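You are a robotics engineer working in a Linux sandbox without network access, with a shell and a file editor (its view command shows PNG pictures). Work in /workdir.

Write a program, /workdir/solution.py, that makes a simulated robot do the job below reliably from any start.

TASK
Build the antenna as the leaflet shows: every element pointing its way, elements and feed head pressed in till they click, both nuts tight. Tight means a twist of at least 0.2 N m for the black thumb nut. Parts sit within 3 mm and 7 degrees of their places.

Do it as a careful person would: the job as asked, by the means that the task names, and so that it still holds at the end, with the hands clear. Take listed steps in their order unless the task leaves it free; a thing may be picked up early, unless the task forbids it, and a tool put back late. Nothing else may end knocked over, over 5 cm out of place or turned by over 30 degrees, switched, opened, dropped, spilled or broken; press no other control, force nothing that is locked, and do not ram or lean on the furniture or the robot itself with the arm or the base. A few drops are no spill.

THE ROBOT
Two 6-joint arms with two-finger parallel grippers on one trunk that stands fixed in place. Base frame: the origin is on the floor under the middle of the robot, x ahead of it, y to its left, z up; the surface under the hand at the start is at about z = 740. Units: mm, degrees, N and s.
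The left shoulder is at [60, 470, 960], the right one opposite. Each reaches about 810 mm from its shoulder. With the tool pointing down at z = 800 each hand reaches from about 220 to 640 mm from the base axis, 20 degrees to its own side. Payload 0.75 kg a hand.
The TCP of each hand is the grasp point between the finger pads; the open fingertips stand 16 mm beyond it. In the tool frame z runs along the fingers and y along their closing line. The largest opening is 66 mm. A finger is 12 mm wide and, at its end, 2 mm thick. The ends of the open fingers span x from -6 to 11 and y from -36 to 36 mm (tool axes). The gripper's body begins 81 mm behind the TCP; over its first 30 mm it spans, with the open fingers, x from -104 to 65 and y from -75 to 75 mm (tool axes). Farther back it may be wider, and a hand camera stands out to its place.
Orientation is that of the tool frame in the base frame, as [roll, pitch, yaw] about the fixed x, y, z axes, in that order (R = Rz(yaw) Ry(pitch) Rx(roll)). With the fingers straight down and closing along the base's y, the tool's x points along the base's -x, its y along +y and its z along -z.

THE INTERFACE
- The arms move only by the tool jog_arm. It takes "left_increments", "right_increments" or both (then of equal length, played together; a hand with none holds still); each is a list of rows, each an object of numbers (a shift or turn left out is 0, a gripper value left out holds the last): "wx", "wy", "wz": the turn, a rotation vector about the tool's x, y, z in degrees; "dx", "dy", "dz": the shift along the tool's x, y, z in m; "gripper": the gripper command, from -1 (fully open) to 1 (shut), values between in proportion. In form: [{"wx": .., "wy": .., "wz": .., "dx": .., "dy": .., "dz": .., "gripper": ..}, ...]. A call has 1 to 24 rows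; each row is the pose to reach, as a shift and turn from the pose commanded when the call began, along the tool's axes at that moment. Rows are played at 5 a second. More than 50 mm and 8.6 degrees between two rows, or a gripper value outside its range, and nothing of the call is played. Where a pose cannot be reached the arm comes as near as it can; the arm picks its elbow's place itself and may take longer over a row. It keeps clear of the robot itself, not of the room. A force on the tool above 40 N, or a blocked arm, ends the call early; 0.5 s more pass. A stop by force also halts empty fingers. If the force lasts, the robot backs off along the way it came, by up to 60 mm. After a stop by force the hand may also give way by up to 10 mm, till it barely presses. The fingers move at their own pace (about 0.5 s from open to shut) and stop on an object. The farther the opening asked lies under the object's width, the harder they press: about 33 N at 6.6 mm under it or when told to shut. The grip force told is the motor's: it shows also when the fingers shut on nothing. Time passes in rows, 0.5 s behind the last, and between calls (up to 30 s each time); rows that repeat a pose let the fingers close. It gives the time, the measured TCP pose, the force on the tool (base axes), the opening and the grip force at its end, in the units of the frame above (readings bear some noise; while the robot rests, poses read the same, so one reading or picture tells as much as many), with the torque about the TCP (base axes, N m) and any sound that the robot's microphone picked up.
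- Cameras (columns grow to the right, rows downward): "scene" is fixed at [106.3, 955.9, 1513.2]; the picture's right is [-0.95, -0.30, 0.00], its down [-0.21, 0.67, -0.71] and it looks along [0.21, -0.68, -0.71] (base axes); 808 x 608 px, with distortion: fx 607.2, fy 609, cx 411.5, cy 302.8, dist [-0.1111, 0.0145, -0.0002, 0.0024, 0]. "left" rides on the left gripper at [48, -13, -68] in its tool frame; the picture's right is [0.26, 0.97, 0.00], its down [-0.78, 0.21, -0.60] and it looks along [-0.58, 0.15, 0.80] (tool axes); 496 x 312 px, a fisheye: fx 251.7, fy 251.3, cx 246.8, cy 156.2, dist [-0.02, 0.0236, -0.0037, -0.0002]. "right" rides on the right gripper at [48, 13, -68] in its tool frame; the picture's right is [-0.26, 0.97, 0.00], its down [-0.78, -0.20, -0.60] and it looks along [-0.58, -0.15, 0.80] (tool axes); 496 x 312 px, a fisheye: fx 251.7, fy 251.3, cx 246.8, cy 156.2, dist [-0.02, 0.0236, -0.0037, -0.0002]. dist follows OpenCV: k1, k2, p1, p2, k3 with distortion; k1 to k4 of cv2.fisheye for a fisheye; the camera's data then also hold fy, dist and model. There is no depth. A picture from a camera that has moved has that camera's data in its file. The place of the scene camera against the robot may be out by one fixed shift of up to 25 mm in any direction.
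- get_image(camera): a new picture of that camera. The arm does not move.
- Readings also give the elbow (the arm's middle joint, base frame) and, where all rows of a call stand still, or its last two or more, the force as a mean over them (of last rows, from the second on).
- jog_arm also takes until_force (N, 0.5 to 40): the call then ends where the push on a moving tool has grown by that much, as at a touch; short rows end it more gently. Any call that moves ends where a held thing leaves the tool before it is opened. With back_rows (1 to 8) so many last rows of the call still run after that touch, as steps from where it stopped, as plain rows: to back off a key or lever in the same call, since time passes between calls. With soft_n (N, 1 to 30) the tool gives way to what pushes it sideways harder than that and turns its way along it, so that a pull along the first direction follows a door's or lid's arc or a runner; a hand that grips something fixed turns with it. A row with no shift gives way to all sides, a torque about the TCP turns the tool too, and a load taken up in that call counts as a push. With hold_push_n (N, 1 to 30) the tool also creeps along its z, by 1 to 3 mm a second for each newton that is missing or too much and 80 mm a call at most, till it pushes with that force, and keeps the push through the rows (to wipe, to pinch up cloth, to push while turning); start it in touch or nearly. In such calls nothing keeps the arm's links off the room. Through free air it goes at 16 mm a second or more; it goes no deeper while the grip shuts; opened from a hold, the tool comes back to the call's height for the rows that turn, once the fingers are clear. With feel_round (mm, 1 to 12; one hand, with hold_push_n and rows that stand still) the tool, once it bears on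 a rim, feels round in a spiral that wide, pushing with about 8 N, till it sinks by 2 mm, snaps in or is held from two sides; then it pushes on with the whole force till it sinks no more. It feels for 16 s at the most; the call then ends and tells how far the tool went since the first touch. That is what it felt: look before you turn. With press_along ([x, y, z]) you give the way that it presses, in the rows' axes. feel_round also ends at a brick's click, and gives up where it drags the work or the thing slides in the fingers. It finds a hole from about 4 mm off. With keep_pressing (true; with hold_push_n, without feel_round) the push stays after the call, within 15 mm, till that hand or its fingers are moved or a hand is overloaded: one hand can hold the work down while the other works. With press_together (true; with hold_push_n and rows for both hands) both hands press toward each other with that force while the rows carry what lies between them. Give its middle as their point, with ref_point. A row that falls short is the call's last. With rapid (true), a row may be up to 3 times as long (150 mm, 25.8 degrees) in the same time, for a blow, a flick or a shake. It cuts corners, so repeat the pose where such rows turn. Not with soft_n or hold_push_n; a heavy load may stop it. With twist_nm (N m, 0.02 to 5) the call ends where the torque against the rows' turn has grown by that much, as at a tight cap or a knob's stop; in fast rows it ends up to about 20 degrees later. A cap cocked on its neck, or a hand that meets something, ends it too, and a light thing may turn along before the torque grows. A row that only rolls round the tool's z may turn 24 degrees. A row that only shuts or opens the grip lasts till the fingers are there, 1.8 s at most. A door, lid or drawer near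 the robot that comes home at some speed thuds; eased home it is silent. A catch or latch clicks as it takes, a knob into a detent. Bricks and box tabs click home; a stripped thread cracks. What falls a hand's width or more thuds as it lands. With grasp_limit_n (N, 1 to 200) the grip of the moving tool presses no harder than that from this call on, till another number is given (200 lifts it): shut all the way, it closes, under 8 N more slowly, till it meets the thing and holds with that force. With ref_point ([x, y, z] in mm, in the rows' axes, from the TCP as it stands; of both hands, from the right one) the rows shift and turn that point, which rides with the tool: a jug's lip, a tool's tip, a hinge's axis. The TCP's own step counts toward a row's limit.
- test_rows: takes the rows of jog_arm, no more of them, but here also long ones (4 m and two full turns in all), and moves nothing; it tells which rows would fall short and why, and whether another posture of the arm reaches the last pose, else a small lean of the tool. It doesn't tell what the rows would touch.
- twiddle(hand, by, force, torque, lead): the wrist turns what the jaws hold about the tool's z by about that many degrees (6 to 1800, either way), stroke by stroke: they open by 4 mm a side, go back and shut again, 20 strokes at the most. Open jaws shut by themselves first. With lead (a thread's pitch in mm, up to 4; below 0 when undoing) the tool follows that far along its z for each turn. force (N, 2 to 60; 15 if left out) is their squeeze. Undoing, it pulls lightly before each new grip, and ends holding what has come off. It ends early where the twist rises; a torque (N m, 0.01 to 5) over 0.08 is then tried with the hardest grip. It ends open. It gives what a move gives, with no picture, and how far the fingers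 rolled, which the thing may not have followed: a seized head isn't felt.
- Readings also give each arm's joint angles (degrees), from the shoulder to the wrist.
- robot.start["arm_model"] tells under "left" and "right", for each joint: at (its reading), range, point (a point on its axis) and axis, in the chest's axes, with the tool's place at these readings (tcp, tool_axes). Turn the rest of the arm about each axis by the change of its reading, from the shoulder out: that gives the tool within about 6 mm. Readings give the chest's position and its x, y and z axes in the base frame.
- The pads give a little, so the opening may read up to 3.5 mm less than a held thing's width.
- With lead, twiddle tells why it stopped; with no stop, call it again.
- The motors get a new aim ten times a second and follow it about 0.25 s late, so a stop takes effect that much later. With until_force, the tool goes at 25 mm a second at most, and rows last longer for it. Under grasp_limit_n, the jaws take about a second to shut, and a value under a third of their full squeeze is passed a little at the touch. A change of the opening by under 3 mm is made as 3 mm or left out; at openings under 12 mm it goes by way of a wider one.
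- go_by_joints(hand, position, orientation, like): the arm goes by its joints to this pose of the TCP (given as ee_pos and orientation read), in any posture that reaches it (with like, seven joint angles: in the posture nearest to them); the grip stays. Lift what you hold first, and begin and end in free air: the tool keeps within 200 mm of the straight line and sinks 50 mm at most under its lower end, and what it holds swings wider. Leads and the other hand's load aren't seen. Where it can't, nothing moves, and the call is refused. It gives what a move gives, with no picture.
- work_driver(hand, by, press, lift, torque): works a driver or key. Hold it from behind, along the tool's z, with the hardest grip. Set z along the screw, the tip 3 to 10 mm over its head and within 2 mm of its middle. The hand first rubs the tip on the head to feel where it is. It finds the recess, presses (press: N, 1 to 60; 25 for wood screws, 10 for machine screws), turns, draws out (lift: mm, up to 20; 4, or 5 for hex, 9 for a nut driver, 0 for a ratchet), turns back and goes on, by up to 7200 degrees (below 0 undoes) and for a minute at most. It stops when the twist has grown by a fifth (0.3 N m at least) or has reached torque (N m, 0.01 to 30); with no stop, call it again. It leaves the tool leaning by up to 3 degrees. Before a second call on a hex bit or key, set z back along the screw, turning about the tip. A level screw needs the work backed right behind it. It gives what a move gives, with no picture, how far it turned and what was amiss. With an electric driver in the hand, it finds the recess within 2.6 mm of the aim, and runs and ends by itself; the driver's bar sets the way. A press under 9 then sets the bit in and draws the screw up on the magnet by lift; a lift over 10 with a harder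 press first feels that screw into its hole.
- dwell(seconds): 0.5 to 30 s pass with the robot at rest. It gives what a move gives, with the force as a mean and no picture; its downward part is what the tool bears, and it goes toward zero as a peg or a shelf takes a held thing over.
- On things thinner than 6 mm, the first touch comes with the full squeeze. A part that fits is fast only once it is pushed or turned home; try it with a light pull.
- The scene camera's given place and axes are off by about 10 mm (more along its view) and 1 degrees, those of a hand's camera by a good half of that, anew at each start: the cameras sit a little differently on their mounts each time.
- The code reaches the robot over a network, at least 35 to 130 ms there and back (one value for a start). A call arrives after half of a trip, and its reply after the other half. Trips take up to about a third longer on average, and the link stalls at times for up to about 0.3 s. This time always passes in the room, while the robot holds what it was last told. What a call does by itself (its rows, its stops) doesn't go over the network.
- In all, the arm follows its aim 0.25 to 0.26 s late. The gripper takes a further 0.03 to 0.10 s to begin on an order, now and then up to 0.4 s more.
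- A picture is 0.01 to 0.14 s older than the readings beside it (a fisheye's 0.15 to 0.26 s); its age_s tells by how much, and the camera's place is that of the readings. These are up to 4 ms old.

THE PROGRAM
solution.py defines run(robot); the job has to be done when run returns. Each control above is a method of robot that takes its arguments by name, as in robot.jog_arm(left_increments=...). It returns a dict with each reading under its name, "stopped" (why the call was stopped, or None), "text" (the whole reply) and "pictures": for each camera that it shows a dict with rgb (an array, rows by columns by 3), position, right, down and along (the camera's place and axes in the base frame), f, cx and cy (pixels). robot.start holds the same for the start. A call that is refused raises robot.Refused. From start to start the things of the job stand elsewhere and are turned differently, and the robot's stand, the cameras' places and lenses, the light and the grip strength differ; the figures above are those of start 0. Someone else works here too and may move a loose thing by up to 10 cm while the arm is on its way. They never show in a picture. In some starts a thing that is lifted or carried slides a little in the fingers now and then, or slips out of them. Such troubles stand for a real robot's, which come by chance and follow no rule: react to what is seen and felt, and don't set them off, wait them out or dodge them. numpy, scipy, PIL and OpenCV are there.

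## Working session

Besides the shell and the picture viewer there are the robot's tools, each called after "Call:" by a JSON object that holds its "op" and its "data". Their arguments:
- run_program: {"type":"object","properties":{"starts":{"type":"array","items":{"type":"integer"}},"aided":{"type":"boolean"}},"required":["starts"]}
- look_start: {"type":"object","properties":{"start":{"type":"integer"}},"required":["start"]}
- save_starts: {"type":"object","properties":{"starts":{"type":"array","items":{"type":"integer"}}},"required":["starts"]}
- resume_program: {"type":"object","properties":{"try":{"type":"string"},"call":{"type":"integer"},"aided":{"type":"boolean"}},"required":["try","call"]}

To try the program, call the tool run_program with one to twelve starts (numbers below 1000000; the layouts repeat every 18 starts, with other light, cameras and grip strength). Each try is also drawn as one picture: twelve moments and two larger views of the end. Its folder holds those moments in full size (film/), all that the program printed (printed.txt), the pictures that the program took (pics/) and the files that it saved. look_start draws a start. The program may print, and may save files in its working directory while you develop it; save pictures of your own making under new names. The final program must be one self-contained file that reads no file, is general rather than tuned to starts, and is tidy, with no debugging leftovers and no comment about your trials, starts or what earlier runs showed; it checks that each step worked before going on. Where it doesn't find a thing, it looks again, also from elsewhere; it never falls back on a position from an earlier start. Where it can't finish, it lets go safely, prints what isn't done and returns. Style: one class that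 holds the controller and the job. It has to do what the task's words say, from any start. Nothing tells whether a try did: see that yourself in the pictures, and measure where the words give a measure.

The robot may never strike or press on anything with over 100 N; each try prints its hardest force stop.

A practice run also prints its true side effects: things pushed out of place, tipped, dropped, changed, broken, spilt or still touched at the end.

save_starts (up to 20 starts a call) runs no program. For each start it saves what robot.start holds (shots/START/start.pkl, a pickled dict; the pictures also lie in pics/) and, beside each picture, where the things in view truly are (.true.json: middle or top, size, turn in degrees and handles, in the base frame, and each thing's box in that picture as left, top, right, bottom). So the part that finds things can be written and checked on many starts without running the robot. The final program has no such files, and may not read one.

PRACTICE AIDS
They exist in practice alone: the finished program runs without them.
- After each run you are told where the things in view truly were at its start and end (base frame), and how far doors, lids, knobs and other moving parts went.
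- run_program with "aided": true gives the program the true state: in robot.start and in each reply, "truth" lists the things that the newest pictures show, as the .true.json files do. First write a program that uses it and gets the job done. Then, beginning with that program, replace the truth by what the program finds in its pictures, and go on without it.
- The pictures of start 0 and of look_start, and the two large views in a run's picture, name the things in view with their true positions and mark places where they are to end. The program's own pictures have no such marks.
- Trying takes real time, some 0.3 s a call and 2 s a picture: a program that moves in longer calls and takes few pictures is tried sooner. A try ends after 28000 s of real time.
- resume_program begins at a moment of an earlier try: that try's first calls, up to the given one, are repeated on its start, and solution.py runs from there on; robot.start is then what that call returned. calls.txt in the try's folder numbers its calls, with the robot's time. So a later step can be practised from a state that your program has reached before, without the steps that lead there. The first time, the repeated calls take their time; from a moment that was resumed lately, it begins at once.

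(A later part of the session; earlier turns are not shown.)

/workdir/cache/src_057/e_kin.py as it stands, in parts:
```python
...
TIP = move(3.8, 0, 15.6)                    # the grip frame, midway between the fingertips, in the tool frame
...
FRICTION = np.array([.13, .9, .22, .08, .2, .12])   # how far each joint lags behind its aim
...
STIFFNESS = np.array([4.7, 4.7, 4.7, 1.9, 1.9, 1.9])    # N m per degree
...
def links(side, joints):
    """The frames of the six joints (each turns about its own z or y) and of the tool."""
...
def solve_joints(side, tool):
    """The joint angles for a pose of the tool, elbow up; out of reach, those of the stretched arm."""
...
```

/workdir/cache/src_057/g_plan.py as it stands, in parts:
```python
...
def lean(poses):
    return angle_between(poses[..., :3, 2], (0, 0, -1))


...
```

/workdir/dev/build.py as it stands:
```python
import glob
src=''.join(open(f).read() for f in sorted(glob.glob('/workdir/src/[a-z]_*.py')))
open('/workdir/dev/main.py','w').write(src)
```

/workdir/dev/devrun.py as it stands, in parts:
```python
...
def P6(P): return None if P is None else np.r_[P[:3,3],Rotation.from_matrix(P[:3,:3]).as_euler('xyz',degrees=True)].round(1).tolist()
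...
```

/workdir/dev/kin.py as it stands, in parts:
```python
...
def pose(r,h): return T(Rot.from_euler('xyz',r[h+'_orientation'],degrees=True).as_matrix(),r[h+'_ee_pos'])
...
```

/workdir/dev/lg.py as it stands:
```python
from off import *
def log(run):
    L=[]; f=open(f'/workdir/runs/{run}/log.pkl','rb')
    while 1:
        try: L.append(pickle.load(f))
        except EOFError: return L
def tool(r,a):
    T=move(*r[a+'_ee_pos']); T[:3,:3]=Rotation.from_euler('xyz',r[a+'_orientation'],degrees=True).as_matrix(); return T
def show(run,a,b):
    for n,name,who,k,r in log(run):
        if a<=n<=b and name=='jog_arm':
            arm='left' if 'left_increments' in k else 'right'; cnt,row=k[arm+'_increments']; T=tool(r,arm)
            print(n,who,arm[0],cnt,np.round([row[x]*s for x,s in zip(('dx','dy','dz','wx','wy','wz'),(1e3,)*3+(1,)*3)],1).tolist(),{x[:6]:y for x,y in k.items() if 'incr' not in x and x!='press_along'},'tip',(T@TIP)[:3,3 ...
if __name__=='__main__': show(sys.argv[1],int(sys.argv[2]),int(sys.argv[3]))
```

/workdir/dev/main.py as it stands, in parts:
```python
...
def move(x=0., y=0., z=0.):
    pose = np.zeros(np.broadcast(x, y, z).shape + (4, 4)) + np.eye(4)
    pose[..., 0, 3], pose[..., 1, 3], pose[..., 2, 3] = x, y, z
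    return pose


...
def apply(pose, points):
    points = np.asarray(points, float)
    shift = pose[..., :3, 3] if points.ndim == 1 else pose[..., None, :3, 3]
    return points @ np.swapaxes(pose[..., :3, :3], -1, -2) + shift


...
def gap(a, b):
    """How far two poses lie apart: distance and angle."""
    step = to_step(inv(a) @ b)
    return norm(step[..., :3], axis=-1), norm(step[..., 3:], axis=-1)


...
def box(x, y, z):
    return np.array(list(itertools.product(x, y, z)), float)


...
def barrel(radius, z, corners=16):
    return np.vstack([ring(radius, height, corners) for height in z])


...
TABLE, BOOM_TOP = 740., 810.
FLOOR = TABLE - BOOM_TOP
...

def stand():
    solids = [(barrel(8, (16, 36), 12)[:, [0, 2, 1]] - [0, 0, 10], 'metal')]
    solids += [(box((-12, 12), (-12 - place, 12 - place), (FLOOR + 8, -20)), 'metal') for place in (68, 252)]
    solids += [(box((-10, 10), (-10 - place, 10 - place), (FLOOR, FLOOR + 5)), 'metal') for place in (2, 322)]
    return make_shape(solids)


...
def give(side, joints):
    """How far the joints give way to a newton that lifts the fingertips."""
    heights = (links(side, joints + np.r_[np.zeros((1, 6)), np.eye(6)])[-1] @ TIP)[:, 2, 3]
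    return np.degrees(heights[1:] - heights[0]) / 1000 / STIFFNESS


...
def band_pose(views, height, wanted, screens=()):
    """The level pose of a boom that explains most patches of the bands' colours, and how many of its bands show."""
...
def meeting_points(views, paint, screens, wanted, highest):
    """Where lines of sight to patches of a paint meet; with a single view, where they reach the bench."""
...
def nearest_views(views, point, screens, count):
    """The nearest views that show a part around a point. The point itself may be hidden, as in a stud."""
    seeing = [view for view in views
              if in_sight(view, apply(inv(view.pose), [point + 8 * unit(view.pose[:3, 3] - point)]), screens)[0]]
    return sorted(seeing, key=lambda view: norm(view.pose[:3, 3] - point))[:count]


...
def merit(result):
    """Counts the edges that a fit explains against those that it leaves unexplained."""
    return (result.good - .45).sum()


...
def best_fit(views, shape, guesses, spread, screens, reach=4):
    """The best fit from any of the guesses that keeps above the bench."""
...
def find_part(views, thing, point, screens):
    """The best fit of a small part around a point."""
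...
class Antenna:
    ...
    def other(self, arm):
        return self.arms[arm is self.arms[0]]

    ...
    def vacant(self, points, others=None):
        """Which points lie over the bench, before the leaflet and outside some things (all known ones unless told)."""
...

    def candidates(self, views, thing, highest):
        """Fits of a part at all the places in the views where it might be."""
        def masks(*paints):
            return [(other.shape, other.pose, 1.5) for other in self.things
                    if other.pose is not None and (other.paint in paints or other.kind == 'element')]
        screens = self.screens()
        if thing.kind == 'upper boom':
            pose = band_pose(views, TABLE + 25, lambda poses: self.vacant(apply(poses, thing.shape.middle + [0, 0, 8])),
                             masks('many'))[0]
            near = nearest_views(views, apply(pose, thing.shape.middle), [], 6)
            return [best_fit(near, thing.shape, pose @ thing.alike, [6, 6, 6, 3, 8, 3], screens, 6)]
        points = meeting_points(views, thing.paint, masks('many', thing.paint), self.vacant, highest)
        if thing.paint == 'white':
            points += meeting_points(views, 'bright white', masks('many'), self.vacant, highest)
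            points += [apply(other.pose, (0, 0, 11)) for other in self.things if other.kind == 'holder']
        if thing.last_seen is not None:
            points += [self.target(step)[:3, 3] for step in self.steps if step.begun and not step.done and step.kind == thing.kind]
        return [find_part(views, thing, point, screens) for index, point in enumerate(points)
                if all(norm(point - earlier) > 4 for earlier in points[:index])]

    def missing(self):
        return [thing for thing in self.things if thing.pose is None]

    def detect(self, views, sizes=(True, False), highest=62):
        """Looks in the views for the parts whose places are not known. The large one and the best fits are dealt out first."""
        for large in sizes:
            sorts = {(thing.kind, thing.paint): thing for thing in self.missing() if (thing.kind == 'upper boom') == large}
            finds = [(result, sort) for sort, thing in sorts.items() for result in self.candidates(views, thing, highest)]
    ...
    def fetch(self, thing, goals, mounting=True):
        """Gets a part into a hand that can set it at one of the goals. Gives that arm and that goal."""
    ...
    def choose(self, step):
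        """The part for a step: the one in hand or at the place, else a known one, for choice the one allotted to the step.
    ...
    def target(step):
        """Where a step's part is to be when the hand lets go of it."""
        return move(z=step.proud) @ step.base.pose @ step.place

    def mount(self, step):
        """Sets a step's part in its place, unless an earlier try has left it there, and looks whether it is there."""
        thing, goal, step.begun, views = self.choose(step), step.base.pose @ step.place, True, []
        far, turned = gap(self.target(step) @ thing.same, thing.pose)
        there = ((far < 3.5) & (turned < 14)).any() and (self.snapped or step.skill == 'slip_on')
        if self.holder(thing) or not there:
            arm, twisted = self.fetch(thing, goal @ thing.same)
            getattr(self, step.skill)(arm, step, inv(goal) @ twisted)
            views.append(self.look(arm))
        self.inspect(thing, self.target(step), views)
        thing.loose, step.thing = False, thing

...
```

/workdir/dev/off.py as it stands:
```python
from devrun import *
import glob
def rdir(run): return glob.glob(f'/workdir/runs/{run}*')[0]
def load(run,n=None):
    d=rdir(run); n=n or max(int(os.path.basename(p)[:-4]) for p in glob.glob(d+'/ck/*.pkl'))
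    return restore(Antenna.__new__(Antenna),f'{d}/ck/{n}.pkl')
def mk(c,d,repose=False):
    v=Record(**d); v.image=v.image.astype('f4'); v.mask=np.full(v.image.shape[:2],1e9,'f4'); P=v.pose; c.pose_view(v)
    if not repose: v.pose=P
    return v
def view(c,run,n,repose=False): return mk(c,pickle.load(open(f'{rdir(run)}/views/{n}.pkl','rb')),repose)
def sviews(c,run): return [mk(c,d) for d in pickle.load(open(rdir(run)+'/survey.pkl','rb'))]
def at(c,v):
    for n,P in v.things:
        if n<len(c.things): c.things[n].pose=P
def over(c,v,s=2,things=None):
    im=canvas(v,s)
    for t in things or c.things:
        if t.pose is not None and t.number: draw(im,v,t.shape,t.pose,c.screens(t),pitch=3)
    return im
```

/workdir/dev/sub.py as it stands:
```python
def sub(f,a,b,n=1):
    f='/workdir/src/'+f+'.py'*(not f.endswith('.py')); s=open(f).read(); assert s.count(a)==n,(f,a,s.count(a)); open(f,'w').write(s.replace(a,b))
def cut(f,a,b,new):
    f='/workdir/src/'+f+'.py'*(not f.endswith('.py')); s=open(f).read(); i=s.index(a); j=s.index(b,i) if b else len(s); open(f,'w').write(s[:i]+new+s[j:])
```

View /workdir/v/a.png

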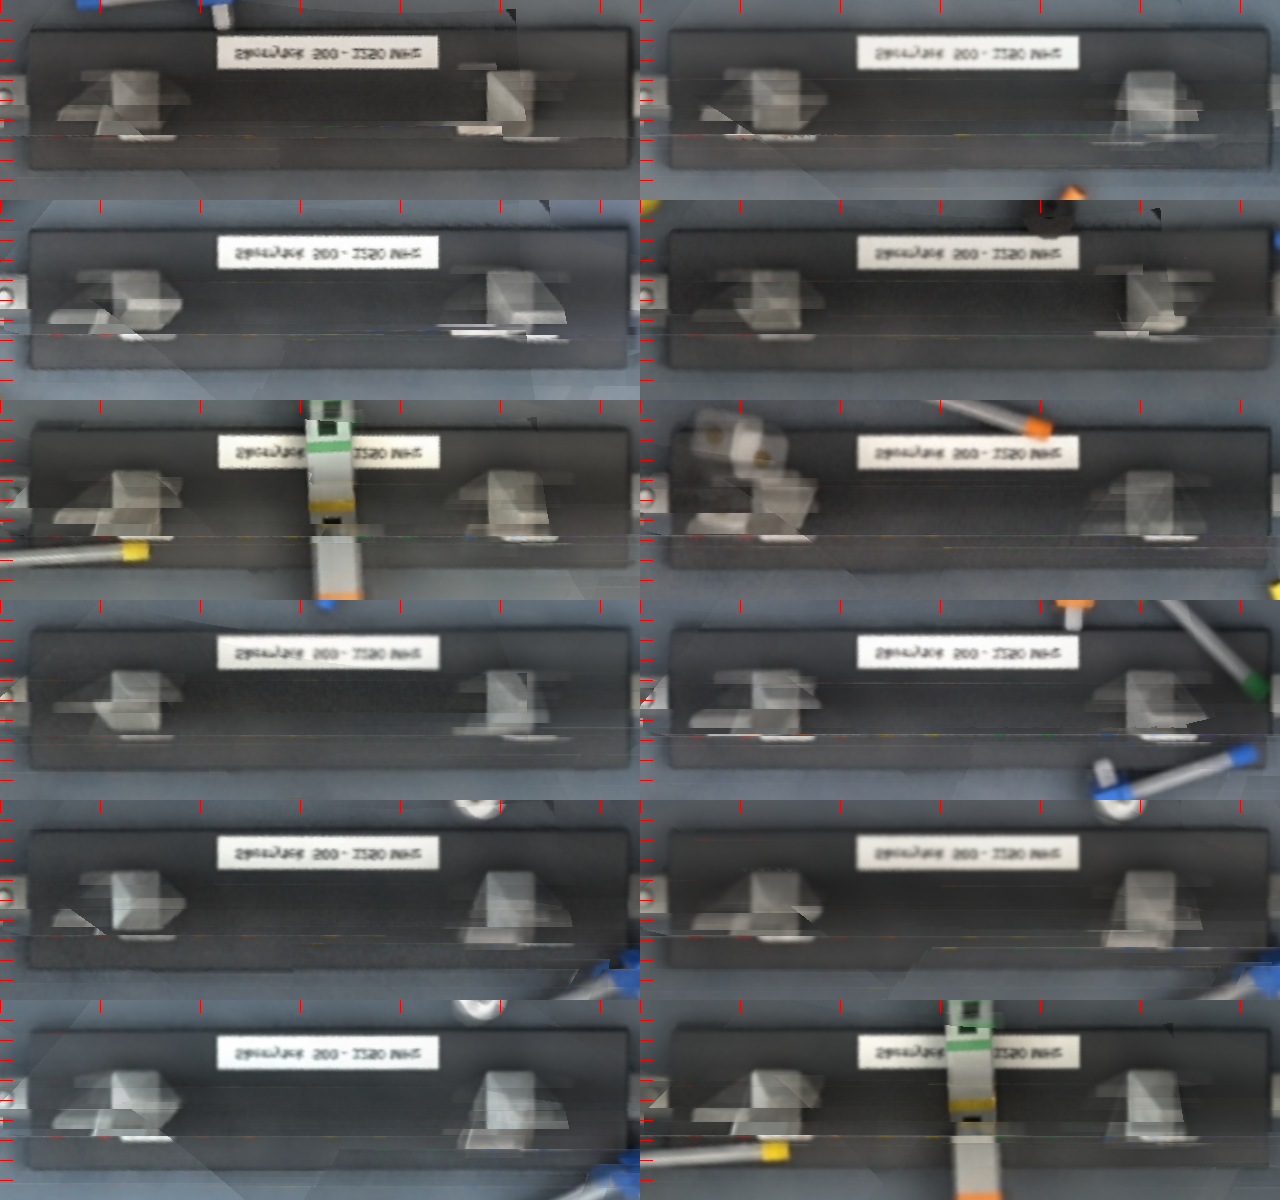

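```bash
cd /workdir/dev; export OMP_NUM_THREADS=1 OPENBLAS_NUM_THREADS=1; cat > y4.py <<'E'
from lg import *
def est(r,arm):
    side=1 if arm=='left' else -1; T=tool(r,arm); J=solve_joints(side,T); L=links(side,J)
    ax=[L[i][:3,k] for i,k in enumerate((2,1,1,2,1,2))]; F=np.array(r[arm+'_contact_force']); M=np.array(r[arm+'_moment'])
    tau=np.array([a@(M+np.cross((T[:3,3]-l[:3,3])/1e3,F)) for a,l in zip(ax,L)])
    tip=(T@TIP)[:3,3]; A=np.array([np.cross(a,(tip-l[:3,3])/1e3) for a,l in zip(ax,L)]); w=1/(FRICTION*STIFFNESS)
    f=np.linalg.lstsq(A*w[:,None],tau*w,rcond=None)[0]
    return F,tau,f,tau-A@f,A,J
if __name__=='__main__':
  for run,a,b in (('057_start206',1533,1538),('057_start206',1526,1528),('057_start206',1551,1553)):
    for n,name,who,k,r in log(run):
        if a<=n<=b and name=='jog_arm':
            arm='left' if 'left_increments' in k else 'right'; F,tau,f,res,A,J=est(r,arm); print(n,F.round(),'tau',tau.round(1),'per N',A[:,2].round(2),'f',f.round(),'res',res.round(1))
  for run in ('055_start134','055_start170','057_start161','057_start224','044_start113'):
    print(run); seq=[]
    for n,name,who,k,r in log(run):
        if name=='jog_arm':
            arm='left' if 'left_increments' in k else 'right'
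            if k.get('until_force')==38 and r[arm+'_gripper_width']<2: seq.append((n,arm,r))
            else:
                if len(seq)>2:
                    for n,arm,r in seq:
                        F,tau,f,res,A,J=est(r,arm); print(' ',n,arm[0],round(lean(tool(r,arm))),F.round(),'tau/A',(tau/A[:,2])[[1,2]].round(),tau[3:5].round(1),A[3:5,2].round(2),'f',f.round(),'res',res.round(1))
                    print()
                seq=[]
E
python3 y4.py 2>/dev/null
```

```text
1533 [-8. -6.  0.] tau [ 1.   0.5  2.2 -0.   2.   0. ] per N [ 0.   -0.61 -0.36  0.08 -0.05 -0.  ] f [-8. -6.  1.] res [-0.   0.1  0.1  0.  -0.  -0. ]
1534 [2. 0. 7.] tau [-0.6 -4.2 -2.6  0.4 -0.4  0. ] per N [ 0.   -0.62 -0.36  0.08 -0.05 -0.  ] f [ 1. -1.  7.] res [ 0.   0.1 -0.1 -0.   0.   0. ]
1535 [-5. -4. 12.] tau [ 0.4 -7.2 -3.   1.   0.4  0.1] per N [ 0.   -0.62 -0.36  0.08 -0.05 -0.  ] f [-4. -3. 12.] res [-0.1 -0.   0.2  0.  -0.   0. ]
1536 [ 1.  1. 19.] tau [ -0.3 -12.1  -7.4   1.5  -1.5  -0.1] per N [ 0.   -0.62 -0.36  0.08 -0.05 -0.  ] f [ 3.  2. 18.] res [ 0.1 -0.8 -0.3 -0.   0.  -0.1]
1537 [12.  9. 32.] tau [ -1.1 -20.3 -14.6   2.8  -4.3  -0.1] per N [ 0.   -0.62 -0.36  0.08 -0.05 -0.  ] f [11.  8. 31.] res [ 0.1 -0.3 -0.3 -0.   0.  -0. ]
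1538 [-2. -1. -2.] tau [ 0.2  1.2  1.1 -0.2  0.4  0. ] per N [ 0.   -0.62 -0.36  0.09 -0.05 -0.  ] f [-1. -1. -2.] res [ 0.  -0.2  0.  -0.  -0.   0. ]
1526 [-6. -4. -1.] tau [ 0.4  1.1  2.  -0.3  1.2 -0. ] per N [ 0.   -0.61 -0.36  0.09 -0.04 -0.  ] f [-5. -4. -1.] res [ 0.  -0.4 -0.  -0.  -0.  -0. ]
1527 [ 5.  4. 13.] tau [-0.6 -8.7 -6.4  1.3 -1.9 -0.1] per N [ 0.   -0.61 -0.36  0.09 -0.04 -0.  ] f [ 5.  4. 13.] res [-0.   0.1  0.   0.   0.  -0. ]
1528 [13. 10. 24.] tau [ -1.1 -15.9 -12.6   2.4  -4.1  -0.1] per N [ 0.   -0.61 -0.36  0.09 -0.04 -0.  ] f [12.  9. 23.] res [ 0.2 -0.4 -0.4 -0.   0.  -0. ]
1551 [-11. -10.   1.] tau [ 0.2  0.9  3.5 -0.5  2.7  0. ] per N [ 0.   -0.61 -0.35  0.09 -0.04  0.  ] f [-10.  -9.   1.] res [-0.1  0.   0.2  0.  -0.   0.1]
1552 [ 1. -2.  5.] tau [-1.1 -2.6 -1.3  0.   0.  -0. ] per N [ 0.   -0.61 -0.35  0.09 -0.04  0.  ] f [-0. -3.  4.] res [ 0.1 -0.  -0.2 -0.   0.  -0. ]
1553 [  6.   7. -29.] tau [ 0.5 16.5  7.4 -1.8 -1.1 -0.1] per N [ 0.   -0.61 -0.35  0.08 -0.04 -0.  ] f [  8.   9. -29.] res [-0.  -0.3  0.1  0.  -0.  -0.1]
055_start134
  299 l 29 [ 1.  0. 12.] tau/A [12. 13.] [ 0.6 -0.8] [ 0.04 -0.05] f [ 2. -0. 11.] res [-0.  -0.3  0.1  0.  -0.   0. ]
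  300 l 30 [ 9. -3. 17.] tau/A [19. 28.] [ 1.2 -2.2] [ 0.04 -0.05] f [ 9. -3. 17.] res [ 0.1  0.1 -0.2 -0.   0.  -0. ]
  301 l 30 [10. -5. 24.] tau/A [28. 38.] [ 1.4 -3.2] [ 0.04 -0.05] f [10. -6. 22.] res [ 0.2 -0.9 -0.4 -0.1 -0.  -0.1]
  302 l 30 [14. -8. 30.] tau/A [34. 49.] [ 1.7 -4.1] [ 0.04 -0.05] f [13. -8. 29.] res [ 0.2 -0.5 -0.5 -0.1  0.  -0.1]
  303 l 30 [ 15. -10.  33.] tau/A [37. 54.] [ 1.9 -4.5] [ 0.04 -0.05] f [14. -9. 32.] res [ 0.2 -0.3 -0.5 -0.1  0.  -0.1]

  1683 r 13 [ 6.  8. 19.] tau/A [19. 23.] [-0.4 -2.5] [-0.04 -0.04] f [ 5.  7. 18.] res [-0.2 -0.2 -0.2  0.   0.   0. ]
  1684 r 13 [-1.  1. 20.] tau/A [20. 20.] [-0.4 -0.7] [-0.04 -0.04] f [-1.  1. 19.] res [-0.2 -0.3 -0.2  0.   0.   0. ]
  1685 r 13 [-3. -4. 25.] tau/A [25. 23.] [-1. -0.] [-0.04 -0.04] f [-2. -3. 25.] res [-0.1 -0.3 -0.1  0.   0.  -0. ]
  1686 r 14 [-6. -7. -2.] tau/A [-3. -6.] [0.  1.8] [-0.04 -0.04] f [-6. -6. -2.] res [ 0. -0.  0. -0. -0. -0.]

  1735 r 28 [-0. -1. 14.] tau/A [14. 14.] [ 1.1 -0.8] [ 0.08 -0.05] f [ 0. -0. 14.] res [-0.  -0.   0.1  0.  -0.   0. ]
  1736 r 28 [-0. -1. 22.] tau/A [22. 22.] [ 1.6 -1.2] [ 0.08 -0.05] f [ 1. -0. 21.] res [ 0.2 -0.8 -0.3 -0.   0.  -0. ]
  1737 r 29 [12.  8. 33.] tau/A [34. 42.] [ 2.7 -4.2] [ 0.09 -0.05] f [11.  7. 31.] res [ 0.2 -0.6 -0.5 -0.   0.  -0.1]
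  1738 r 29 [-5. -3. -1.] tau/A [-1. -4.] [-0.1  1. ] [ 0.09 -0.05] f [-4. -2. -1.] res [-0.  -0.1  0.1  0.  -0.   0. ]

055_start170
  1536 r 32 [ 0.  1. 14.] tau/A [15. 15.] [ 1.4 -1. ] [ 0.09 -0.05] f [ 1.  2. 14.] res [ 0.1 -0.4 -0.1 -0.   0.  -0. ]
  1537 r 32 [ 7.  6. 21.] tau/A [22. 27.] [ 2.  -2.8] [ 0.09 -0.05] f [ 7.  6. 20.] res [ 0.1 -0.4 -0.3 -0.   0.  -0. ]
  1538 r 32 [12. 10. 29.] tau/A [31. 39.] [ 2.9 -4.1] [ 0.09 -0.05] f [11.  9. 29.] res [ 0.1 -0.2 -0.3 -0.   0.  -0. ]

057_start161
  556 l 30 [ 2. -1. 11.] tau/A [11. 13.] [ 0.6 -0.8] [ 0.05 -0.05] f [ 2. -1. 11.] res [ 0. -0. -0. -0.  0.  0.]
  557 l 31 [ 8. -4. 17.] tau/A [19. 27.] [ 1.2 -2.1] [ 0.05 -0.05] f [ 7. -4. 17.] res [ 0.1  0.1 -0.2 -0.   0.  -0.1]
  558 l 31 [11. -6. 24.] tau/A [27. 38.] [ 1.6 -3. ] [ 0.05 -0.05] f [10. -6. 23.] res [ 0.2 -0.4 -0.4 -0.1  0.  -0.1]

  1354 l 2 [ 7. -3. 16.] tau/A [17. 22.] [ 0.2 -1.5] [-0.01 -0.01] f [ 6. -2. 16.] res [ 0.   0.2 -0.  -0.   0.   0. ]
  1355 l 2 [ 3. -2. 19.] tau/A [20. 23.] [-0.2 -1. ] [-0.01 -0.01] f [ 3. -2. 19.] res [ 0.1 -0.1  0.  -0.  -0.   0. ]
  1356 l 2 [11. -7. 30.] tau/A [32. 41.] [-0.2 -2.7] [-0.01 -0.01] f [10. -6. 30.] res [-0.1  0.2 -0.   0.   0.   0. ]

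057_start224
044_start113
  282 l 29 [-5.  2. 19.] tau/A [17. 10.] [-0.1  2.8] [-0.02  0.11] f [-4.  2. 18.] res [-0.1 -0.2 -0.   0.  -0.  -0. ]
  283 l 29 [ 2.  2. 28.] tau/A [28. 29.] [-0.1  2.9] [-0.02  0.1 ] f [ 1.  2. 28.] res [ 0.1  0.2  0.  -0.  -0.  -0. ]
  284 l 29 [-1.  1. 37.] tau/A [36. 34.] [-0.6  4.2] [-0.02  0.1 ] f [-1.  1. 37.] res [-0.1 -0.  -0.   0.   0.   0. ]
  285 l 29 [-2.  0. -1.] tau/A [-1. -5.] [0.1 0.2] [-0.02  0.11] f [-2.  1. -1.] res [-0.1 -0.3 -0.   0.   0.  -0. ]
```

```bash
cd /workdir/dev; export OMP_NUM_THREADS=1 OPENBLAS_NUM_THREADS=1; grep -n "def ring" -A4 ../src/*.py; grep -n "give(" ../src/*.py; sed -n 1,44p ../src/c_models.py; grep -n -B14 -A22 "red element did not snap" ../runs/055_start134/notes.txt | cut -c1-180; python3 lg.py 055_start134 294 308 | cut -c1-200;  grep -n -B12 -A22 "red element did not snap" ../runs/044_start113/notes.txt | cut -c1-180; python3 lg.py 044_start113 278 290 | cut -c1-200
```

```text
../src/b_shape.py:24:def ring(radius, z, corners=16):
../src/b_shape.py-25-    angles = (np.arange(corners) + .5) * 2 * np.pi / corners
../src/b_shape.py-26-    return np.c_[radius * np.cos(angles), radius * np.sin(angles), np.full(corners, z)]
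../src/b_shape.py-27-
../src/b_shape.py-28-
../src/e_kin.py:58:def give(side, joints):
../src/h_ctl.py:101:        path = path - np.outer(forces, give(arm.side, arm.joints))

# ---------------------------------------------------------------- the kit
# A boom's frame lies on its top face at the red end's stud, with y toward the red end.
# The frame of any other part lies in the middle of its body, with a peg pointing down and a rod along x.

TABLE, BOOM_TOP = 740., 810.
FLOOR = TABLE - BOOM_TOP
BENCH = ((-275, 260), (-730, 400))           # where things may lie, from the red end's stud
SOCKETS = (39., 96., 147., 193., 235., 275.)     # from the red end's stud
FAR_STUD, FEED_SOCKET, STUD_TOP = 312., 349., 57.
NUT_WIDTH, NUT_HEIGHT, TIGHT = 25.6, 17., .2
THREAD = 6.                                  # how high a nut stands before it is screwed down
LENGTHS = (159, 134, 113, 96, 81, 69)
BOOM = box((-10, 10), (-364, 16), (-20, 0))
BANDS = np.array([(0, side * 9.5 - place, 0) for place in SOCKETS for side in (1, -1)])


def boom_marks(sockets):
    marks = []
    for place in sockets:
        marks += outline(square(4, .05) - [0, place, 0], 'black')
    for place, colour in zip(SOCKETS, COLOURS):
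        for side, (offset, away) in itertools.product((1, -1), ((7, -1), (12, 1))):
            corners = np.array([(-10.05, 0, -18), (-10.05, 0, .05), (10.05, 0, .05), (10.05, 0, -18)])
            corners[:, 1] = side * offset - place
            marks += [(a, b, (0, side * away, 0), colour) for a, b in zip(corners, corners[1:])]
    return marks


def lower_boom():
    studs = [(barrel(2.9, (0, STUD_TOP), 12) - [0, place, 0], 'metal') for place in (0, FAR_STUD)]
    return make_shape([(BOOM, 'metal')] + studs, boom_marks(SOCKETS))


def upper_boom():
    marks = boom_marks(SOCKETS + (FEED_SOCKET,))
    for place, height in itertools.product((0, FAR_STUD), (.05, -20.05)):
        marks += outline(ring(3.4, height, 8) - [0, place, 0], 'black')
    shape = make_shape([(BOOM, 'metal')], marks)
    faces = BANDS.reshape(-1, 2, 1, 3) + [(0, 0, 0), (10, 0, -9), (-10, 0, -9)]
    shape.patches = list(zip(faces.reshape(-1, 6, 3), COLOURS))
    return shape


48-  v54 load other [0.1, 0.5, -0.2, 0.5, 0.1, -0.1] sc 0.77/90 
49-  #262 grip right 6.6 moved [-0.4, -0.0, 0.2, -0.0, -0.1, -0.0]
50- #265 route red element3 14.0 r w8 p[70.8, -3.6, 6.2] z[0.01, -0.5, 0.87] y[0.0, -0.9, -0.5] l w18 p[0.0, 0.0, 0.0] z[0.5, 0.0, -0.87] y[0.0, 1.0, 0.0] 
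51-  v55 load other [-0.0, -0.3, -1.0, -0.9, -0.5, -0.2] sc 0.82/117 
52-  #274 grip left 16.8 moved [0.1, -0.2, 0.3, -0.0, 0.0, -0.0]
53- #278 route red element3 4.0 l w18 p[-0.8, 0.0, -0.8] z[0.5, 0.0, -0.87] y[0.0, 1.0, 0.0] 
54-  v56 load own [-0.4, 0.4, 0.6, 0.5, 0.2, 0.0] sc 0.86/63 
55-   site [0.2, 0.3, 0.4, -0.0, -0.2, -0.0] sc 0.90/314
56-  v57 load own [-0.2, -0.0, 0.2, -0.1, 0.0, -0.0] sc 0.91/64 
57-   site [0.1, 0.5, 0.3, -0.0, -0.3, 0.0] sc 0.91/355
58-   #289 jog_arm hold_p=12 feel_r=3 the left went: [-0.8, 1.0, -0.6]
59-   feel [-0.3, -0.6, 14.4, 0.2, 0.2, -0.1] -> [-1.0, 0.4, 1.2, -0.5, -0.8, -0.3] False 16.8
60-   press held calls 2 [-0.1 -0.3  1.3] no [6,-3,15][12,-5,18]
61-   press thumb calls 5 [-2.1  1.8  0.5] no [1,0,12][9,-3,17][10,-5,24][14,-8,30][15,-10,33]
62:!! the red element did not snap in
63- #306 route red element3 10.1 l w18 p[0.0, 0.0, 0.0] z[0.5, 0.0, -0.87] y[0.0, -1.0, 0.0] 
64-  v58 confirm True [1.1, 0.2, -0.0, 0.0, 0.9, -0.0] head 58.2 flat 0.77/69 free 0.76 last 0.77/69
65-  v59 confirm True [-0.5, -0.6, 1.9, 0.0, -0.1, 0.1] head 60.1 flat 0.76/136 free 0.77 last 0.76/68
66-  #318 grip left 16.8 moved [0.3, 0.3, -0.2, 0.1, 0.1, -0.4]
67-  v59 unplug tilt [-0.  -0.6]
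68- #320 route red element3 4.3 l w18 p[0.2, 0.0, -0.1] z[0.5, 0.0, -0.86] y[0.0, -1.0, 0.0] 
69-  v60 load own [-0.2, -0.2, -0.3, 0.1, 0.0, -0.1] sc 0.79/39 
70-   site [0.1, 0.0, 0.2, -0.1, -0.1, 0.1] sc 0.93/281
71-  v61 load own [0.1, -0.0, -0.4, -0.0, 0.0, 0.1] sc 0.89/38 
72-   site [0.1, -0.0, 0.4, 0.0, -0.1, 0.1] sc 0.91/314
73-   #339 jog_arm hold_p=12 feel_r=3 the left went: [-1.3, 1.1, -11.8] | stopped in row 5 (left hand): sank
74-   feel [0.1, -0.3, 15.5, 0.0, -0.3, -0.2] -> [0.9, -0.0, 1.0, -0.1, -2.0, 0.0] False 16.8
75-   press held calls 2 [-0.6 -0.4  0.1] no [5,-3,14][5,-4,20]
76-   #353 jog_arm until_=38 heard: snap
77-   press thumb calls 2 [ 0.3 -1.  -0.3] SNAP [0,-1,14][11,-4,17]
78-  v62 inspect [0.0, 0.4, 0.1, -0.1, -0.0, -0.1] sc 0.65/69
79-== ck 359 step 0 red element t=746 real=838 cpu=164 view=62
80- #359 route orange element4 19.3 r w8 p[114.2, 1.4, -0.0] z[-0.5, 0.87, -0.0] y[0.0, 0.0, 1.0] l w18 p[0.0, 0.0, -3.0] z[0.0, 0.0, -1.0] y[0.0, -1.0, 0.0] 
81-  v63 confirm True [0.7, -0.7, 0.1, 0.0, 0.2, 0.3] head 0.3 flat 0.88/137 free 0.88 last 0.88/137
82-  v64 confirm True [-0.2, 0.4, 0.0, -0.0, -0.0, -0.1] head -0.1 flat 0.89/203 free 0.89 last 0.94/66
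83-  #373 grip right 7.7 moved [0.8, 1.4, 0.3, -0.4, 0.3, -0.2]
84- #374 route orange element4 8.0 r w8 p[113.8, 1.7, -0.0] z[-0.5, 0.87, -0.0] y[0.0, 0.0, 1.0] l w18 p[0.0, 0.0, -3.0] z[0.0, 0.0, -1.0] y[0.0, 1.0, 0.0] 
294 set_fingers l 3 [0.0, 0.0, 0.0, 0.0, 0.0, 0.0] {} tip [506.1, 278.3, 823.3] J [-29.8, 22.6, 110.5, 39.6, 24.6, -61.2] F [0, 0, -3] 26.9 
295 follow l 5 [5.1, 1.9, -39.8, -0.5, 1.3, 0.1] {} tip [484.7, 279.9, 858.0] J [-31.4, 15.6, 113.2, 35.0, 29.2, -57.5] F [5, -2, -2] 26.9 
296 follow l 4 [-4.2, 2.5, 38.1, -1.3, 2.7, 0.2] {} tip [506.2, 283.6, 836.9] J [-29.2, 21.2, 108.5, 32.7, 29.2, -54.0] F [-4, 2, 1] 0.0 
297 follow l 2 [-0.5, -4.2, 0.7, 0.4, -0.2, 0.3] {} tip [507.3, 281.0, 836.8] J [-29.4, 21.4, 108.1, 32.6, 29.1, -53.9] F [-6, 4, 1] 0.0 
298 follow l 4 [8.0, 0.9, 9.5, -0.3, 0.1, 0.0] {} tip [508.3, 279.0, 828.7] J [-29.5, 22.6, 108.4, 34.5, 27.6, -56.3] F [-4, 2, 4] 0.0 
299 follow l 5 [10.6, 3.9, 6.3, -1.0, 1.7, 0.1] {'until_': 38} tip [507.6, 279.4, 828.1] J [-29.6, 22.6, 108.4, 34.4, 27.8, -55.7] F [1, 0, 12] 0.0 
300 follow l 5 [10.3, 3.4, 6.5, -0.9, 1.6, 0.8] {'until_': 38} tip [507.4, 279.7, 828.2] J [-29.7, 22.6, 108.4, 34.8, 28.0, -56.0] F [9, -3, 17] 0.0 
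301 follow l 5 [11.6, 4.3, 7.8, -1.2, 1.7, 0.5] {'until_': 38} tip [507.3, 280.1, 828.3] J [-29.8, 22.6, 108.4, 35.4, 28.2, -56.4] F [10, -5, 24] 0.0 
302 follow l 5 [7.9, 3.3, 5.6, -0.9, 1.1, 0.4] {'until_': 38} tip [507.0, 280.1, 828.4] J [-29.9, 22.5, 108.5, 35.7, 28.2, -56.5] F [14, -8, 30] 0.0 
303 follow l 5 [3.6, 1.0, 2.2, -0.3, 0.4, 0.3] {'until_': 38} tip [507.1, 280.2, 828.4] J [-30.0, 22.6, 108.6, 36.6, 28.2, -56.9] F [15, -10, 33] 0.0 
304 follow l 3 [-54.7, -12.0, -46.7, 4.1, -8.9, -1.1] {} tip [506.4, 281.0, 829.5] J [-30.0, 22.4, 108.5, 36.3, 28.7, -56.5] F [1, 0, -3] 0.0 
305 follow l 3 [-1.8, 2.5, -5.6, 0.3, 1.0, -1.5] {} tip [505.5, 282.1, 834.2] J [-29.6, 21.7, 108.1, 33.1, 29.6, -54.2] F [0, 0, -4] 0.0 
306 follow l 5 [4.7, 0.5, -39.5, -0.0, 0.4, 0.3] {} tip [486.6, 281.4, 870.2] J [-31.1, 15.1, 110.4, 30.3, 33.9, -52.2] F [4, -3, -3] 26.9 
307 follow l 24 [-0.8, -19.1, -28.5, -4.8, 19.7, 136.2] {} tip [476.2, 268.2, 909.8] J [-40.2, 17.8, 99.7, 37.3, 58.2, 74.5] F [-4, 4, 0] 66.1 
308 follow l 11 [-4.2, 2.6, -6.9, 4.2, 3.4, 42.7] {} tip [473.6, 260.3, 912.8] J [-43.1, 19.8, 97.7, 41.4, 63.4, 112.9] F [-4, 4, 0] 66.1 
40-  v49 load other [-1.7, -0.3, 0.1, -2.4, -0.2, -0.3] sc 0.74/123 
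41-  #255 grip left 17.1 moved [0.1, -1.0, 0.5, 0.2, -0.1, 0.2]
42- #259 route red element2 2.1 l w18 p[-0.5, 0.0, 0.1] z[-0.5, 0.0, -0.87] y[0.0, 1.0, 0.0] 
43-  v50 load own [-0.3, 0.1, 0.3, -0.0, -0.0, 0.1] sc 0.84/32 
44-   site [0.1, 0.0, 0.1, 0.1, 0.0, 0.1] sc 0.91/226
45-  v51 load own [-0.0, 0.1, 0.1, 0.0, -0.0, -0.0] sc 0.85/32 
46-   site [0.2, -0.1, 0.2, 0.0, -0.0, 0.0] sc 0.89/238
47-   #274 jog_arm hold_p=12 feel_r=3 the left went: [0.3, -0.3, -6.3] | stopped in row 5 (left hand): sank
48-   feel [0.4, -0.0, 17.1, -0.1, -0.0, -0.0] -> [2.8, -0.7, 5.1, 0.2, -0.6, 0.3] False 16.7
49-   press held calls 2 [-0.1  0.1 -0.1] no [-3,1,16][1,0,23]
50-   #285 jog_arm until_=38 stopped in row 3 (left hand): the force on the tool passed its limit at 46 N (the readings are from after the stop)
51-   press thumb calls 4 [-0.1  0.8 -0.1] no [-5,2,19][2,2,28][-1,1,37][-2,0,-1]
52:!! the red element did not snap in
53- #288 route red element2 9.0 l w18 p[0.0, 0.0, 0.0] z[-0.5, 0.0, -0.87] y[0.0, 1.0, 0.0] 
54-  v52 confirm True [0.0, -0.4, 0.6, -0.0, 1.5, 0.2] head 58.7 flat 0.68/131 free 0.69 last 0.68/131
55-  v53 confirm True [0.3, 0.5, 1.8, 0.0, 0.7, -0.2] head 60.5 flat 0.72/265 free 0.72 last 0.77/134
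56-  #298 grip left 16.9 moved [0.3, -0.5, -0.3, 0.2, -0.1, 0.1]
57-  v53 unplug tilt [-0.  -2.2]
58- #300 route red element2 2.1 l w18 p[-0.1, 0.0, 0.0] z[-0.5, 0.0, -0.86] y[0.0, 1.0, 0.0] 
59-  v54 load own [0.6, -0.1, -0.7, 0.0, -0.0, 0.1] sc 0.66/32 
60-   site [0.2, -0.0, 0.1, 0.0, 0.0, 0.1] sc 0.92/244
61-  v55 load own [-0.0, 0.1, -0.4, -0.0, -0.0, 0.1] sc 0.81/32 
62-   site [0.2, 0.1, 0.3, 0.0, 0.0, 0.1] sc 0.91/236
63-   #322 jog_arm hold_p=12 feel_r=3 the left went: [-4.3, -0.5, -5.4] | stopped in row 5 (left hand): sank
64-   feel [0.0, -0.2, 17.5, 0.3, 0.2, 0.1] -> [-3.5, -0.8, 7.8, 0.7, -0.3, 0.2] False 16.7
65-  v57 examine [-0.1, 0.0, 1.9, -0.3, -8.1, -0.2] firm True merits [-19, -17, -17, -26, 53, 40] best 0.77/173 30
66-!! the red element did not go into its hole
67- #331 route red element2 4.8 l w18 p[-0.7, 0.0, -0.8] z[-0.62, 0.0, -0.78] y[0.0, 1.0, 0.0] 
68-  v58 load own [1.0, -0.0, -0.6, 0.0, 0.0, 0.0] sc 0.73/25 ex
69-   site [0.4, -0.1, 0.1, 0.0, 0.0, 0.1] sc 0.80/263
70-  v59 load own [-0.0, -0.0, -0.0, 0.0, 0.0, 0.0] sc 0.73/25 ex
71-   site [0.2, -0.1, 0.3, 0.0, 0.0, 0.1] sc 0.81/260
72-   #344 jog_arm hold_p=12 feel_r=3 the left went: [0.4, 0.3, -1.2] | heard: snap | stopped in row 5 (left hand): sank
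73-   feel [0.1, 0.0, 15.9, 0.1, -0.2, -0.2] -> [0.4, -0.2, 1.5, 0.0, -0.4, 0.3] True 16.7
74-   press held calls 0 [ 0.  -0.1  0.1] SNAP 
278 set_fingers l 3 [0.0, 0.0, 0.0, 0.0, 0.0, 0.0] {} tip [453.9, 325.0, 823.6] J [-17.1, 43.2, 71.6, -5.9, 92.6, -9.5] F [4, -1, -3] 26.8 
279 follow l 5 [-4.3, 3.0, -25.5, -0.4, 1.8, -0.8] {} tip [474.5, 325.0, 860.7] J [-16.4, 44.1, 62.2, -5.8, 100.7, -9.8] F [-10, 2, 0] 26.8 
280 follow l 5 [18.6, -4.7, 20.8, 0.4, -0.4, 1.1] {} tip [446.3, 325.7, 837.0] J [-17.1, 41.2, 73.0, -6.3, 94.0, -9.6] F [10, -2, -2] 0.0 
281 follow l 5 [-8.0, 3.3, 22.2, -0.2, 1.9, -0.0] {} tip [445.9, 325.7, 835.0] J [-17.2, 41.4, 73.1, -6.3, 93.8, -9.2] F [-2, 1, 11] 0.0 
282 follow l 5 [-2.1, 1.4, 6.6, -0.3, 0.5, -0.1] {'until_': 38} tip [446.0, 325.8, 834.6] J [-17.1, 41.4, 73.1, -6.3, 93.8, -9.0] F [-5, 2, 19] 0.0 
283 follow l 5 [-2.2, 0.7, 7.0, -0.2, 0.5, -0.1] {'until_': 38} tip [446.0, 326.3, 834.2] J [-17.0, 41.3, 73.3, -6.4, 93.6, -9.0] F [2, 2, 28] 0.0 
284 follow l 5 [-2.4, 0.9, 8.7, -0.2, 0.5, -0.1] {'until_': 38} tip [446.0, 326.6, 833.9] J [-16.9, 41.2, 73.6, -6.5, 93.2, -8.9] F [-1, 1, 37] 0.0 
285 follow l 5 [-1.5, 0.4, 6.1, -0.0, 0.2, -0.0] {'until_': 38} tip [444.9, 327.1, 830.6] J [-16.8, 41.4, 73.9, -6.6, 92.9, -8.7] F [-2, 0, -1] 0.0 STOP
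286 follow l 2 [2.6, -1.4, -15.7, 0.3, -2.0, 0.3] {} tip [445.8, 326.5, 834.8] J [-16.9, 41.1, 73.5, -6.5, 93.4, -8.8] F [-1, 0, -3] 0.0 
287 follow l 2 [-2.0, -0.7, 9.0, -0.8, 1.8, -0.4] {} tip [446.8, 326.5, 837.3] J [-17.0, 41.0, 73.1, -6.3, 93.8, -9.3] F [-6, 3, -1] 0.0 
288 follow l 5 [-0.7, 3.1, -40.1, 0.2, -0.0, -0.5] {} tip [467.3, 325.3, 878.9] J [-16.5, 41.6, 63.3, -6.0, 102.4, -9.7] F [-10, 3, -1] 27.0 
289 follow l 7 [5.7, 33.4, -30.1, 20.0, -2.5, -0.2] {} tip [481.4, 353.2, 892.8] J [-5.4, 40.1, 65.8, -21.2, 101.0, -3.9] F [7, -2, -1] 66.1 
```

```bash
cd /workdir/dev; export OMP_NUM_THREADS=1 OPENBLAS_NUM_THREADS=1; cat > ed.py <<'E'
from sub import *
sub('c_models','''def stand():
    solids = [(barrel(8, (16, 36), 12)[:, [0, 2, 1]] - [0, 0, 10], 'metal')]
''','''def stand():
    """The pale things that go with the lower boom: its plug, the label, the posts and the lugs."""
    solids = [(barrel(8, (16, 36), 12)[:, [0, 2, 1]] - [0, 0, 10], 'metal'),
              (box((-34, -14), (-221, -107), (FLOOR + 7, FLOOR + 8)), 'white')]
''')
sub('e_kin','''    """How far the joints give way to a newton that lifts the fingertips."""
    heights = (links(side, joints + np.r_[np.zeros((1, 6)), np.eye(6)])[-1] @ TIP)[:, 2, 3]
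    return np.degrees(heights[1:] - heights[0]) / 1000 / STIFFNESS
''','''    """How far the joints give way to a newton on the fingertips, along each of the room's axes."""
    tips = (links(side, joints + np.r_[np.zeros((1, 6)), np.eye(6)])[-1] @ TIP)[:, :3, 3]
    return np.degrees(tips[1:] - tips[0]).T / 1000 / STIFFNESS
''')
sub('h_ctl','np.outer(forces, give(arm.side, arm.joints))','np.outer(forces, give(arm.side, arm.joints)[2])')
cut('i_look','    def candidates(','    def missing(','''    def candidates(self, views, thing, highest):
        """Fits of a part at all the places in the views where it might be, also where a try to mount it may have left it."""
        def masks(*paints):
            return [(other.shape, other.pose, 1.5) for other in self.things
                    if other.pose is not None and (other.paint in paints or other.kind == 'element')]

        def fit_from(guesses, spread):
            return best_fit(nearest_views(views, apply(guesses[0], thing.shape.middle), [], 6), thing.shape, guesses, spread, screens, 6)

        def free(poses):
            return self.vacant(apply(poses, thing.shape.middle + [0, 0, 8]))

        screens = self.screens()
        finds = [fit_from(move(z=np.array([0, 5, 12, 20])) @ self.target(step), [2, 2, 4, 2, 2, 2]) for step in self.steps
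                 if step.begun and not step.done and step.part.name == thing.name]
        if thing.kind == 'upper boom':
            return finds + [fit_from(band_pose(views, TABLE + height, free, masks('many'))[0] @ thing.alike, [6, 6, 6, 3, 8, 3])
                            for height in range(25, highest, 40)]
        points = meeting_points(views, thing.paint, masks('many', thing.paint), self.vacant, highest)
        if thing.paint == 'white':
            points += meeting_points(views, 'bright white', masks('many', 'white'), self.vacant, highest)
            points += [apply(other.pose, (0, 0, 11)) for other in self.things if other.kind == 'holder']
        points += [find.pose[:3, 3] for find in finds]
        return finds + [find_part(views, thing, point, screens) for index, point in enumerate(points)
                        if all(norm(point - earlier) > 4 for earlier in points[:index])]

''')
sub('l_job','''        thing, goal, step.begun, views = self.choose(step), step.base.pose @ step.place, True, []
''','''        thing, goal, views = self.choose(step), step.base.pose @ step.place, []
''')
sub('l_job','''            arm, twisted = self.fetch(thing, goal @ thing.same)
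''','''            arm, twisted = self.fetch(thing, goal @ thing.same)
            step.begun = True
''')
E
cat sub.py; python3 ed.py; python3 build.py; grep -n "def candidates" -A32 main.py; cat > y5.py <<'E'
from off import *
run='057_start206'; c=load(run)
step=c.steps[-1]; step.begun=True; goal=c.target(step); t=step.part; print(P6(goal))
V=[view(c,run,n) for n in (172,173)]; at(c,V[-1]); t.last_seen=goal[:3,3]
for r in c.candidates(V,t,140): print(P6(r.pose),round(r.score,2),r.count,round(merit(r),1))
c.detect(V,highest=140); print(P6(t.pose))
run='057_start167'; c=load(run,654); step=c.steps[8]; step.begun=True; goal=c.target(step); t=step.part; print(P6(goal))
for N in ((106,107),(106,107,108),(106,107,108,109),range(106,124)):
    V=[view(c,run,n) for n in N]; at(c,V[-1]); t.pose=None
    for r in c.candidates(V,t,140): print(' ',P6(r.pose),round(r.score,2),r.count,round(merit(r),1))
    c.detect(V,highest=140); print(P6(t.pose), t.pose is not None and gap(goal,t.pose))
E
python3 y5.py; grep -n -B12 -A6 "upper boom slipped" ../runs/057_start167/notes.txt | cut -c1-170
```

```text
def sub(f,a,b,n=1):
    f='/workdir/src/'+f+'.py'*(not f.endswith('.py')); s=open(f).read(); assert s.count(a)==n,(f,a,s.count(a)); open(f,'w').write(s.replace(a,b))
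def cut(f,a,b,new):
    f='/workdir/src/'+f+'.py'*(not f.endswith('.py')); s=open(f).read(); i=s.index(a); j=s.index(b,i) if b else len(s); open(f,'w').write(s[:i]+new+s[j:])
1371:    def candidates(self, views, thing, highest):
1372-        """Fits of a part at all the places in the views where it might be, also where a try to mount it may have left it."""
1373-        def masks(*paints):
1374-            return [(other.shape, other.pose, 1.5) for other in self.things
1375-                    if other.pose is not None and (other.paint in paints or other.kind == 'element')]
1376-
1377-        def fit_from(guesses, spread):
1378-            return best_fit(nearest_views(views, apply(guesses[0], thing.shape.middle), [], 6), thing.shape, guesses, spread, screens, 6)
1379-
1380-        def free(poses):
1381-            return self.vacant(apply(poses, thing.shape.middle + [0, 0, 8]))
1382-
1383-        screens = self.screens()
1384-        finds = [fit_from(move(z=np.array([0, 5, 12, 20])) @ self.target(step), [2, 2, 4, 2, 2, 2]) for step in self.steps
1385-                 if step.begun and not step.done and step.part.name == thing.name]
1386-        if thing.kind == 'upper boom':
1387-            return finds + [fit_from(band_pose(views, TABLE + height, free, masks('many'))[0] @ thing.alike, [6, 6, 6, 3, 8, 3])
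1388-                            for height in range(25, highest, 40)]
1389-        points = meeting_points(views, thing.paint, masks('many', thing.paint), self.vacant, highest)
1390-        if thing.paint == 'white':
1391-            points += meeting_points(views, 'bright white', masks('many', 'white'), self.vacant, highest)
1392-            points += [apply(other.pose, (0, 0, 11)) for other in self.things if other.kind == 'holder']
1393-        points += [find.pose[:3, 3] for find in finds]
1394-        return finds + [find_part(views, thing, point, screens) for index, point in enumerate(points)
1395-                        if all(norm(point - earlier) > 4 for earlier in points[:index])]
1396-
1397-    def missing(self):
1398-        return [thing for thing in self.things if thing.pose is None]
1399-
1400-    def detect(self, views, sizes=(True, False), highest=62):
1401-        """Looks in the views for the parts whose places are not known. The large one and the best fits are dealt out first."""
1402-        for large in sizes:
1403-            sorts = {(thing.kind, thing.paint): thing for thing in self.missing() if (thing.kind == 'upper boom') == large}
[505.0, -37.5, 861.2, -0.0, -0.0, -0.3]
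[503.8, -39.5, 866.9, -0.1, -0.2, -0.4] 0.74 89 25.6
[385.3, -1.5, 768.4, 0.0, 0.0, 0.0] 0.0 0 0.0
[503.6, -39.5, 867.1, 0.0, -1.9, -0.5] 0.73 89 24.9
[503.7, -39.5, 867.0, -0.0, -0.0, -0.5]
[447.0, 364.0, 850.0, 0.0, 0.0, 0.2]
  [447.3, 363.8, 849.9, 0.0, -0.4, 0.2] 0.89 481 210.3
  [536.6, 396.7, 751.3, 179.9, 4.2, 177.1] 0.26 122 -22.6
  [455.7, 398.4, 797.2, 170.4, 87.2, -174.4] 0.23 163 -35.4
  [447.4, 363.8, 849.9, -0.0, -0.5, 0.2] 0.89 479 209.4
[447.4, 363.8, 849.9, 0.0, -0.0, 0.2] (np.float64(0.39632133724261726), np.float64(0.04622824099150184))
  [446.6, 363.8, 850.0, 0.0, -0.1, 0.4] 0.88 693 298.8
  [507.0, 304.1, 742.2, -178.8, -7.6, -178.9] 0.26 118 -22.0
  [485.5, 335.7, 788.8, 179.7, 13.3, -179.5] 0.44 132 -1.4
  [446.6, 363.8, 850.0, 0.0, -0.1, 0.4] 0.88 693 298.7
[446.6, 363.8, 850.0, 0.0, -0.0, 0.4] (np.float64(0.42988492318773175), np.float64(0.19832129535093174))
  [447.0, 363.8, 849.9, 0.0, 0.2, 0.3] 0.9 947 421.6
  [508.1, 303.9, 741.5, -178.8, -2.8, -178.1] 0.15 240 -71.1
  [483.7, 336.0, 787.5, 179.9, -7.1, -179.7] 0.3 283 -41.3
  [447.0, 363.8, 849.9, 0.0, 0.2, 0.3] 0.89 944 419.8
[447.0, 363.8, 849.9, 0.0, 0.0, 0.3] (np.float64(0.2198653116684964), np.float64(0.14281193795376473))
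  [447.0, 363.8, 850.0, 0.0, -0.3, 0.3] 0.87 1652 692.3
  [559.2, 435.0, 743.7, -179.0, -5.3, 178.9] 0.13 594 -190.1
  [462.4, 339.9, 782.3, 179.5, -0.8, -179.7] 0.3 235 -35.2
  [447.0, 363.8, 850.0, 0.0, -0.3, 0.3] 0.87 1648 690.3
[447.0, 363.8, 849.9, 0.0, -0.1, 0.3] (np.float64(0.2533709827925024), np.float64(0.11483549262019165))
169-   #659 jog_arm left hand out of reach, approached as far as the arm can: row 7 (row 7: the arm would meet the robot's body; short by 3.0 mm and 1.0 degrees)
170-  v103 confirm True [-0.1, -0.2, -0.4, -0.1, 0.0, 0.0] head 8.1 flat 0.85/623 free 0.84 last 0.87/333
171-  #667 grip left 19.5 moved [-0.5, 0.3, -0.5, 0.0, -0.1, -0.1]
172- #668 route many upper boom16 0.0 l w20 p[-0.0, -173.1, -13.3] z[-0.0, 0.0, -1.0] y[1.0, 0.0, 0.0] 
173-  v104 load own [-0.5, 0.1, -1.0, 0.1, -0.1, 0.2] sc 0.73/488 
174-   site [0.0, 0.0, 0.0, 0.0, 0.0, 0.0] sc 0.00/0
175-  v105 load own [0.1, -0.0, -0.1, -0.0, 0.1, -0.0] sc 0.73/490 
176-   site [0.0, 0.0, 0.0, 0.0, 0.0, 0.0] sc 0.00/0
177-   #684 jog_arm hold_p=9 feel_r=3 the left went: [3.7, 1.5, -9.0] | stopped in row 5 (left hand): sank
178-   feel [0.0, -0.2, 40.7, -0.1, -0.1, 0.1] -> [2.8, 0.6, 21.9, -0.5, -0.9, 1.4] False 19.5
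179-   #685 jog_arm stopped in row 6 (left hand): the held thing left the tool
180-!! the left arm was stopped: stopped in row 6 (left hand): the held thing left the tool; the commanded pose is now the measured one
181:!! the upper boom slipped out of the left hand
182-  search many upper boom16 ...
183-!! the upper boom is not to be found
184-!! there is no upper boom at hand
185-  search many upper boom16 ...
186-!! the upper boom is not to be found
187-!! there is no upper boom at hand
```

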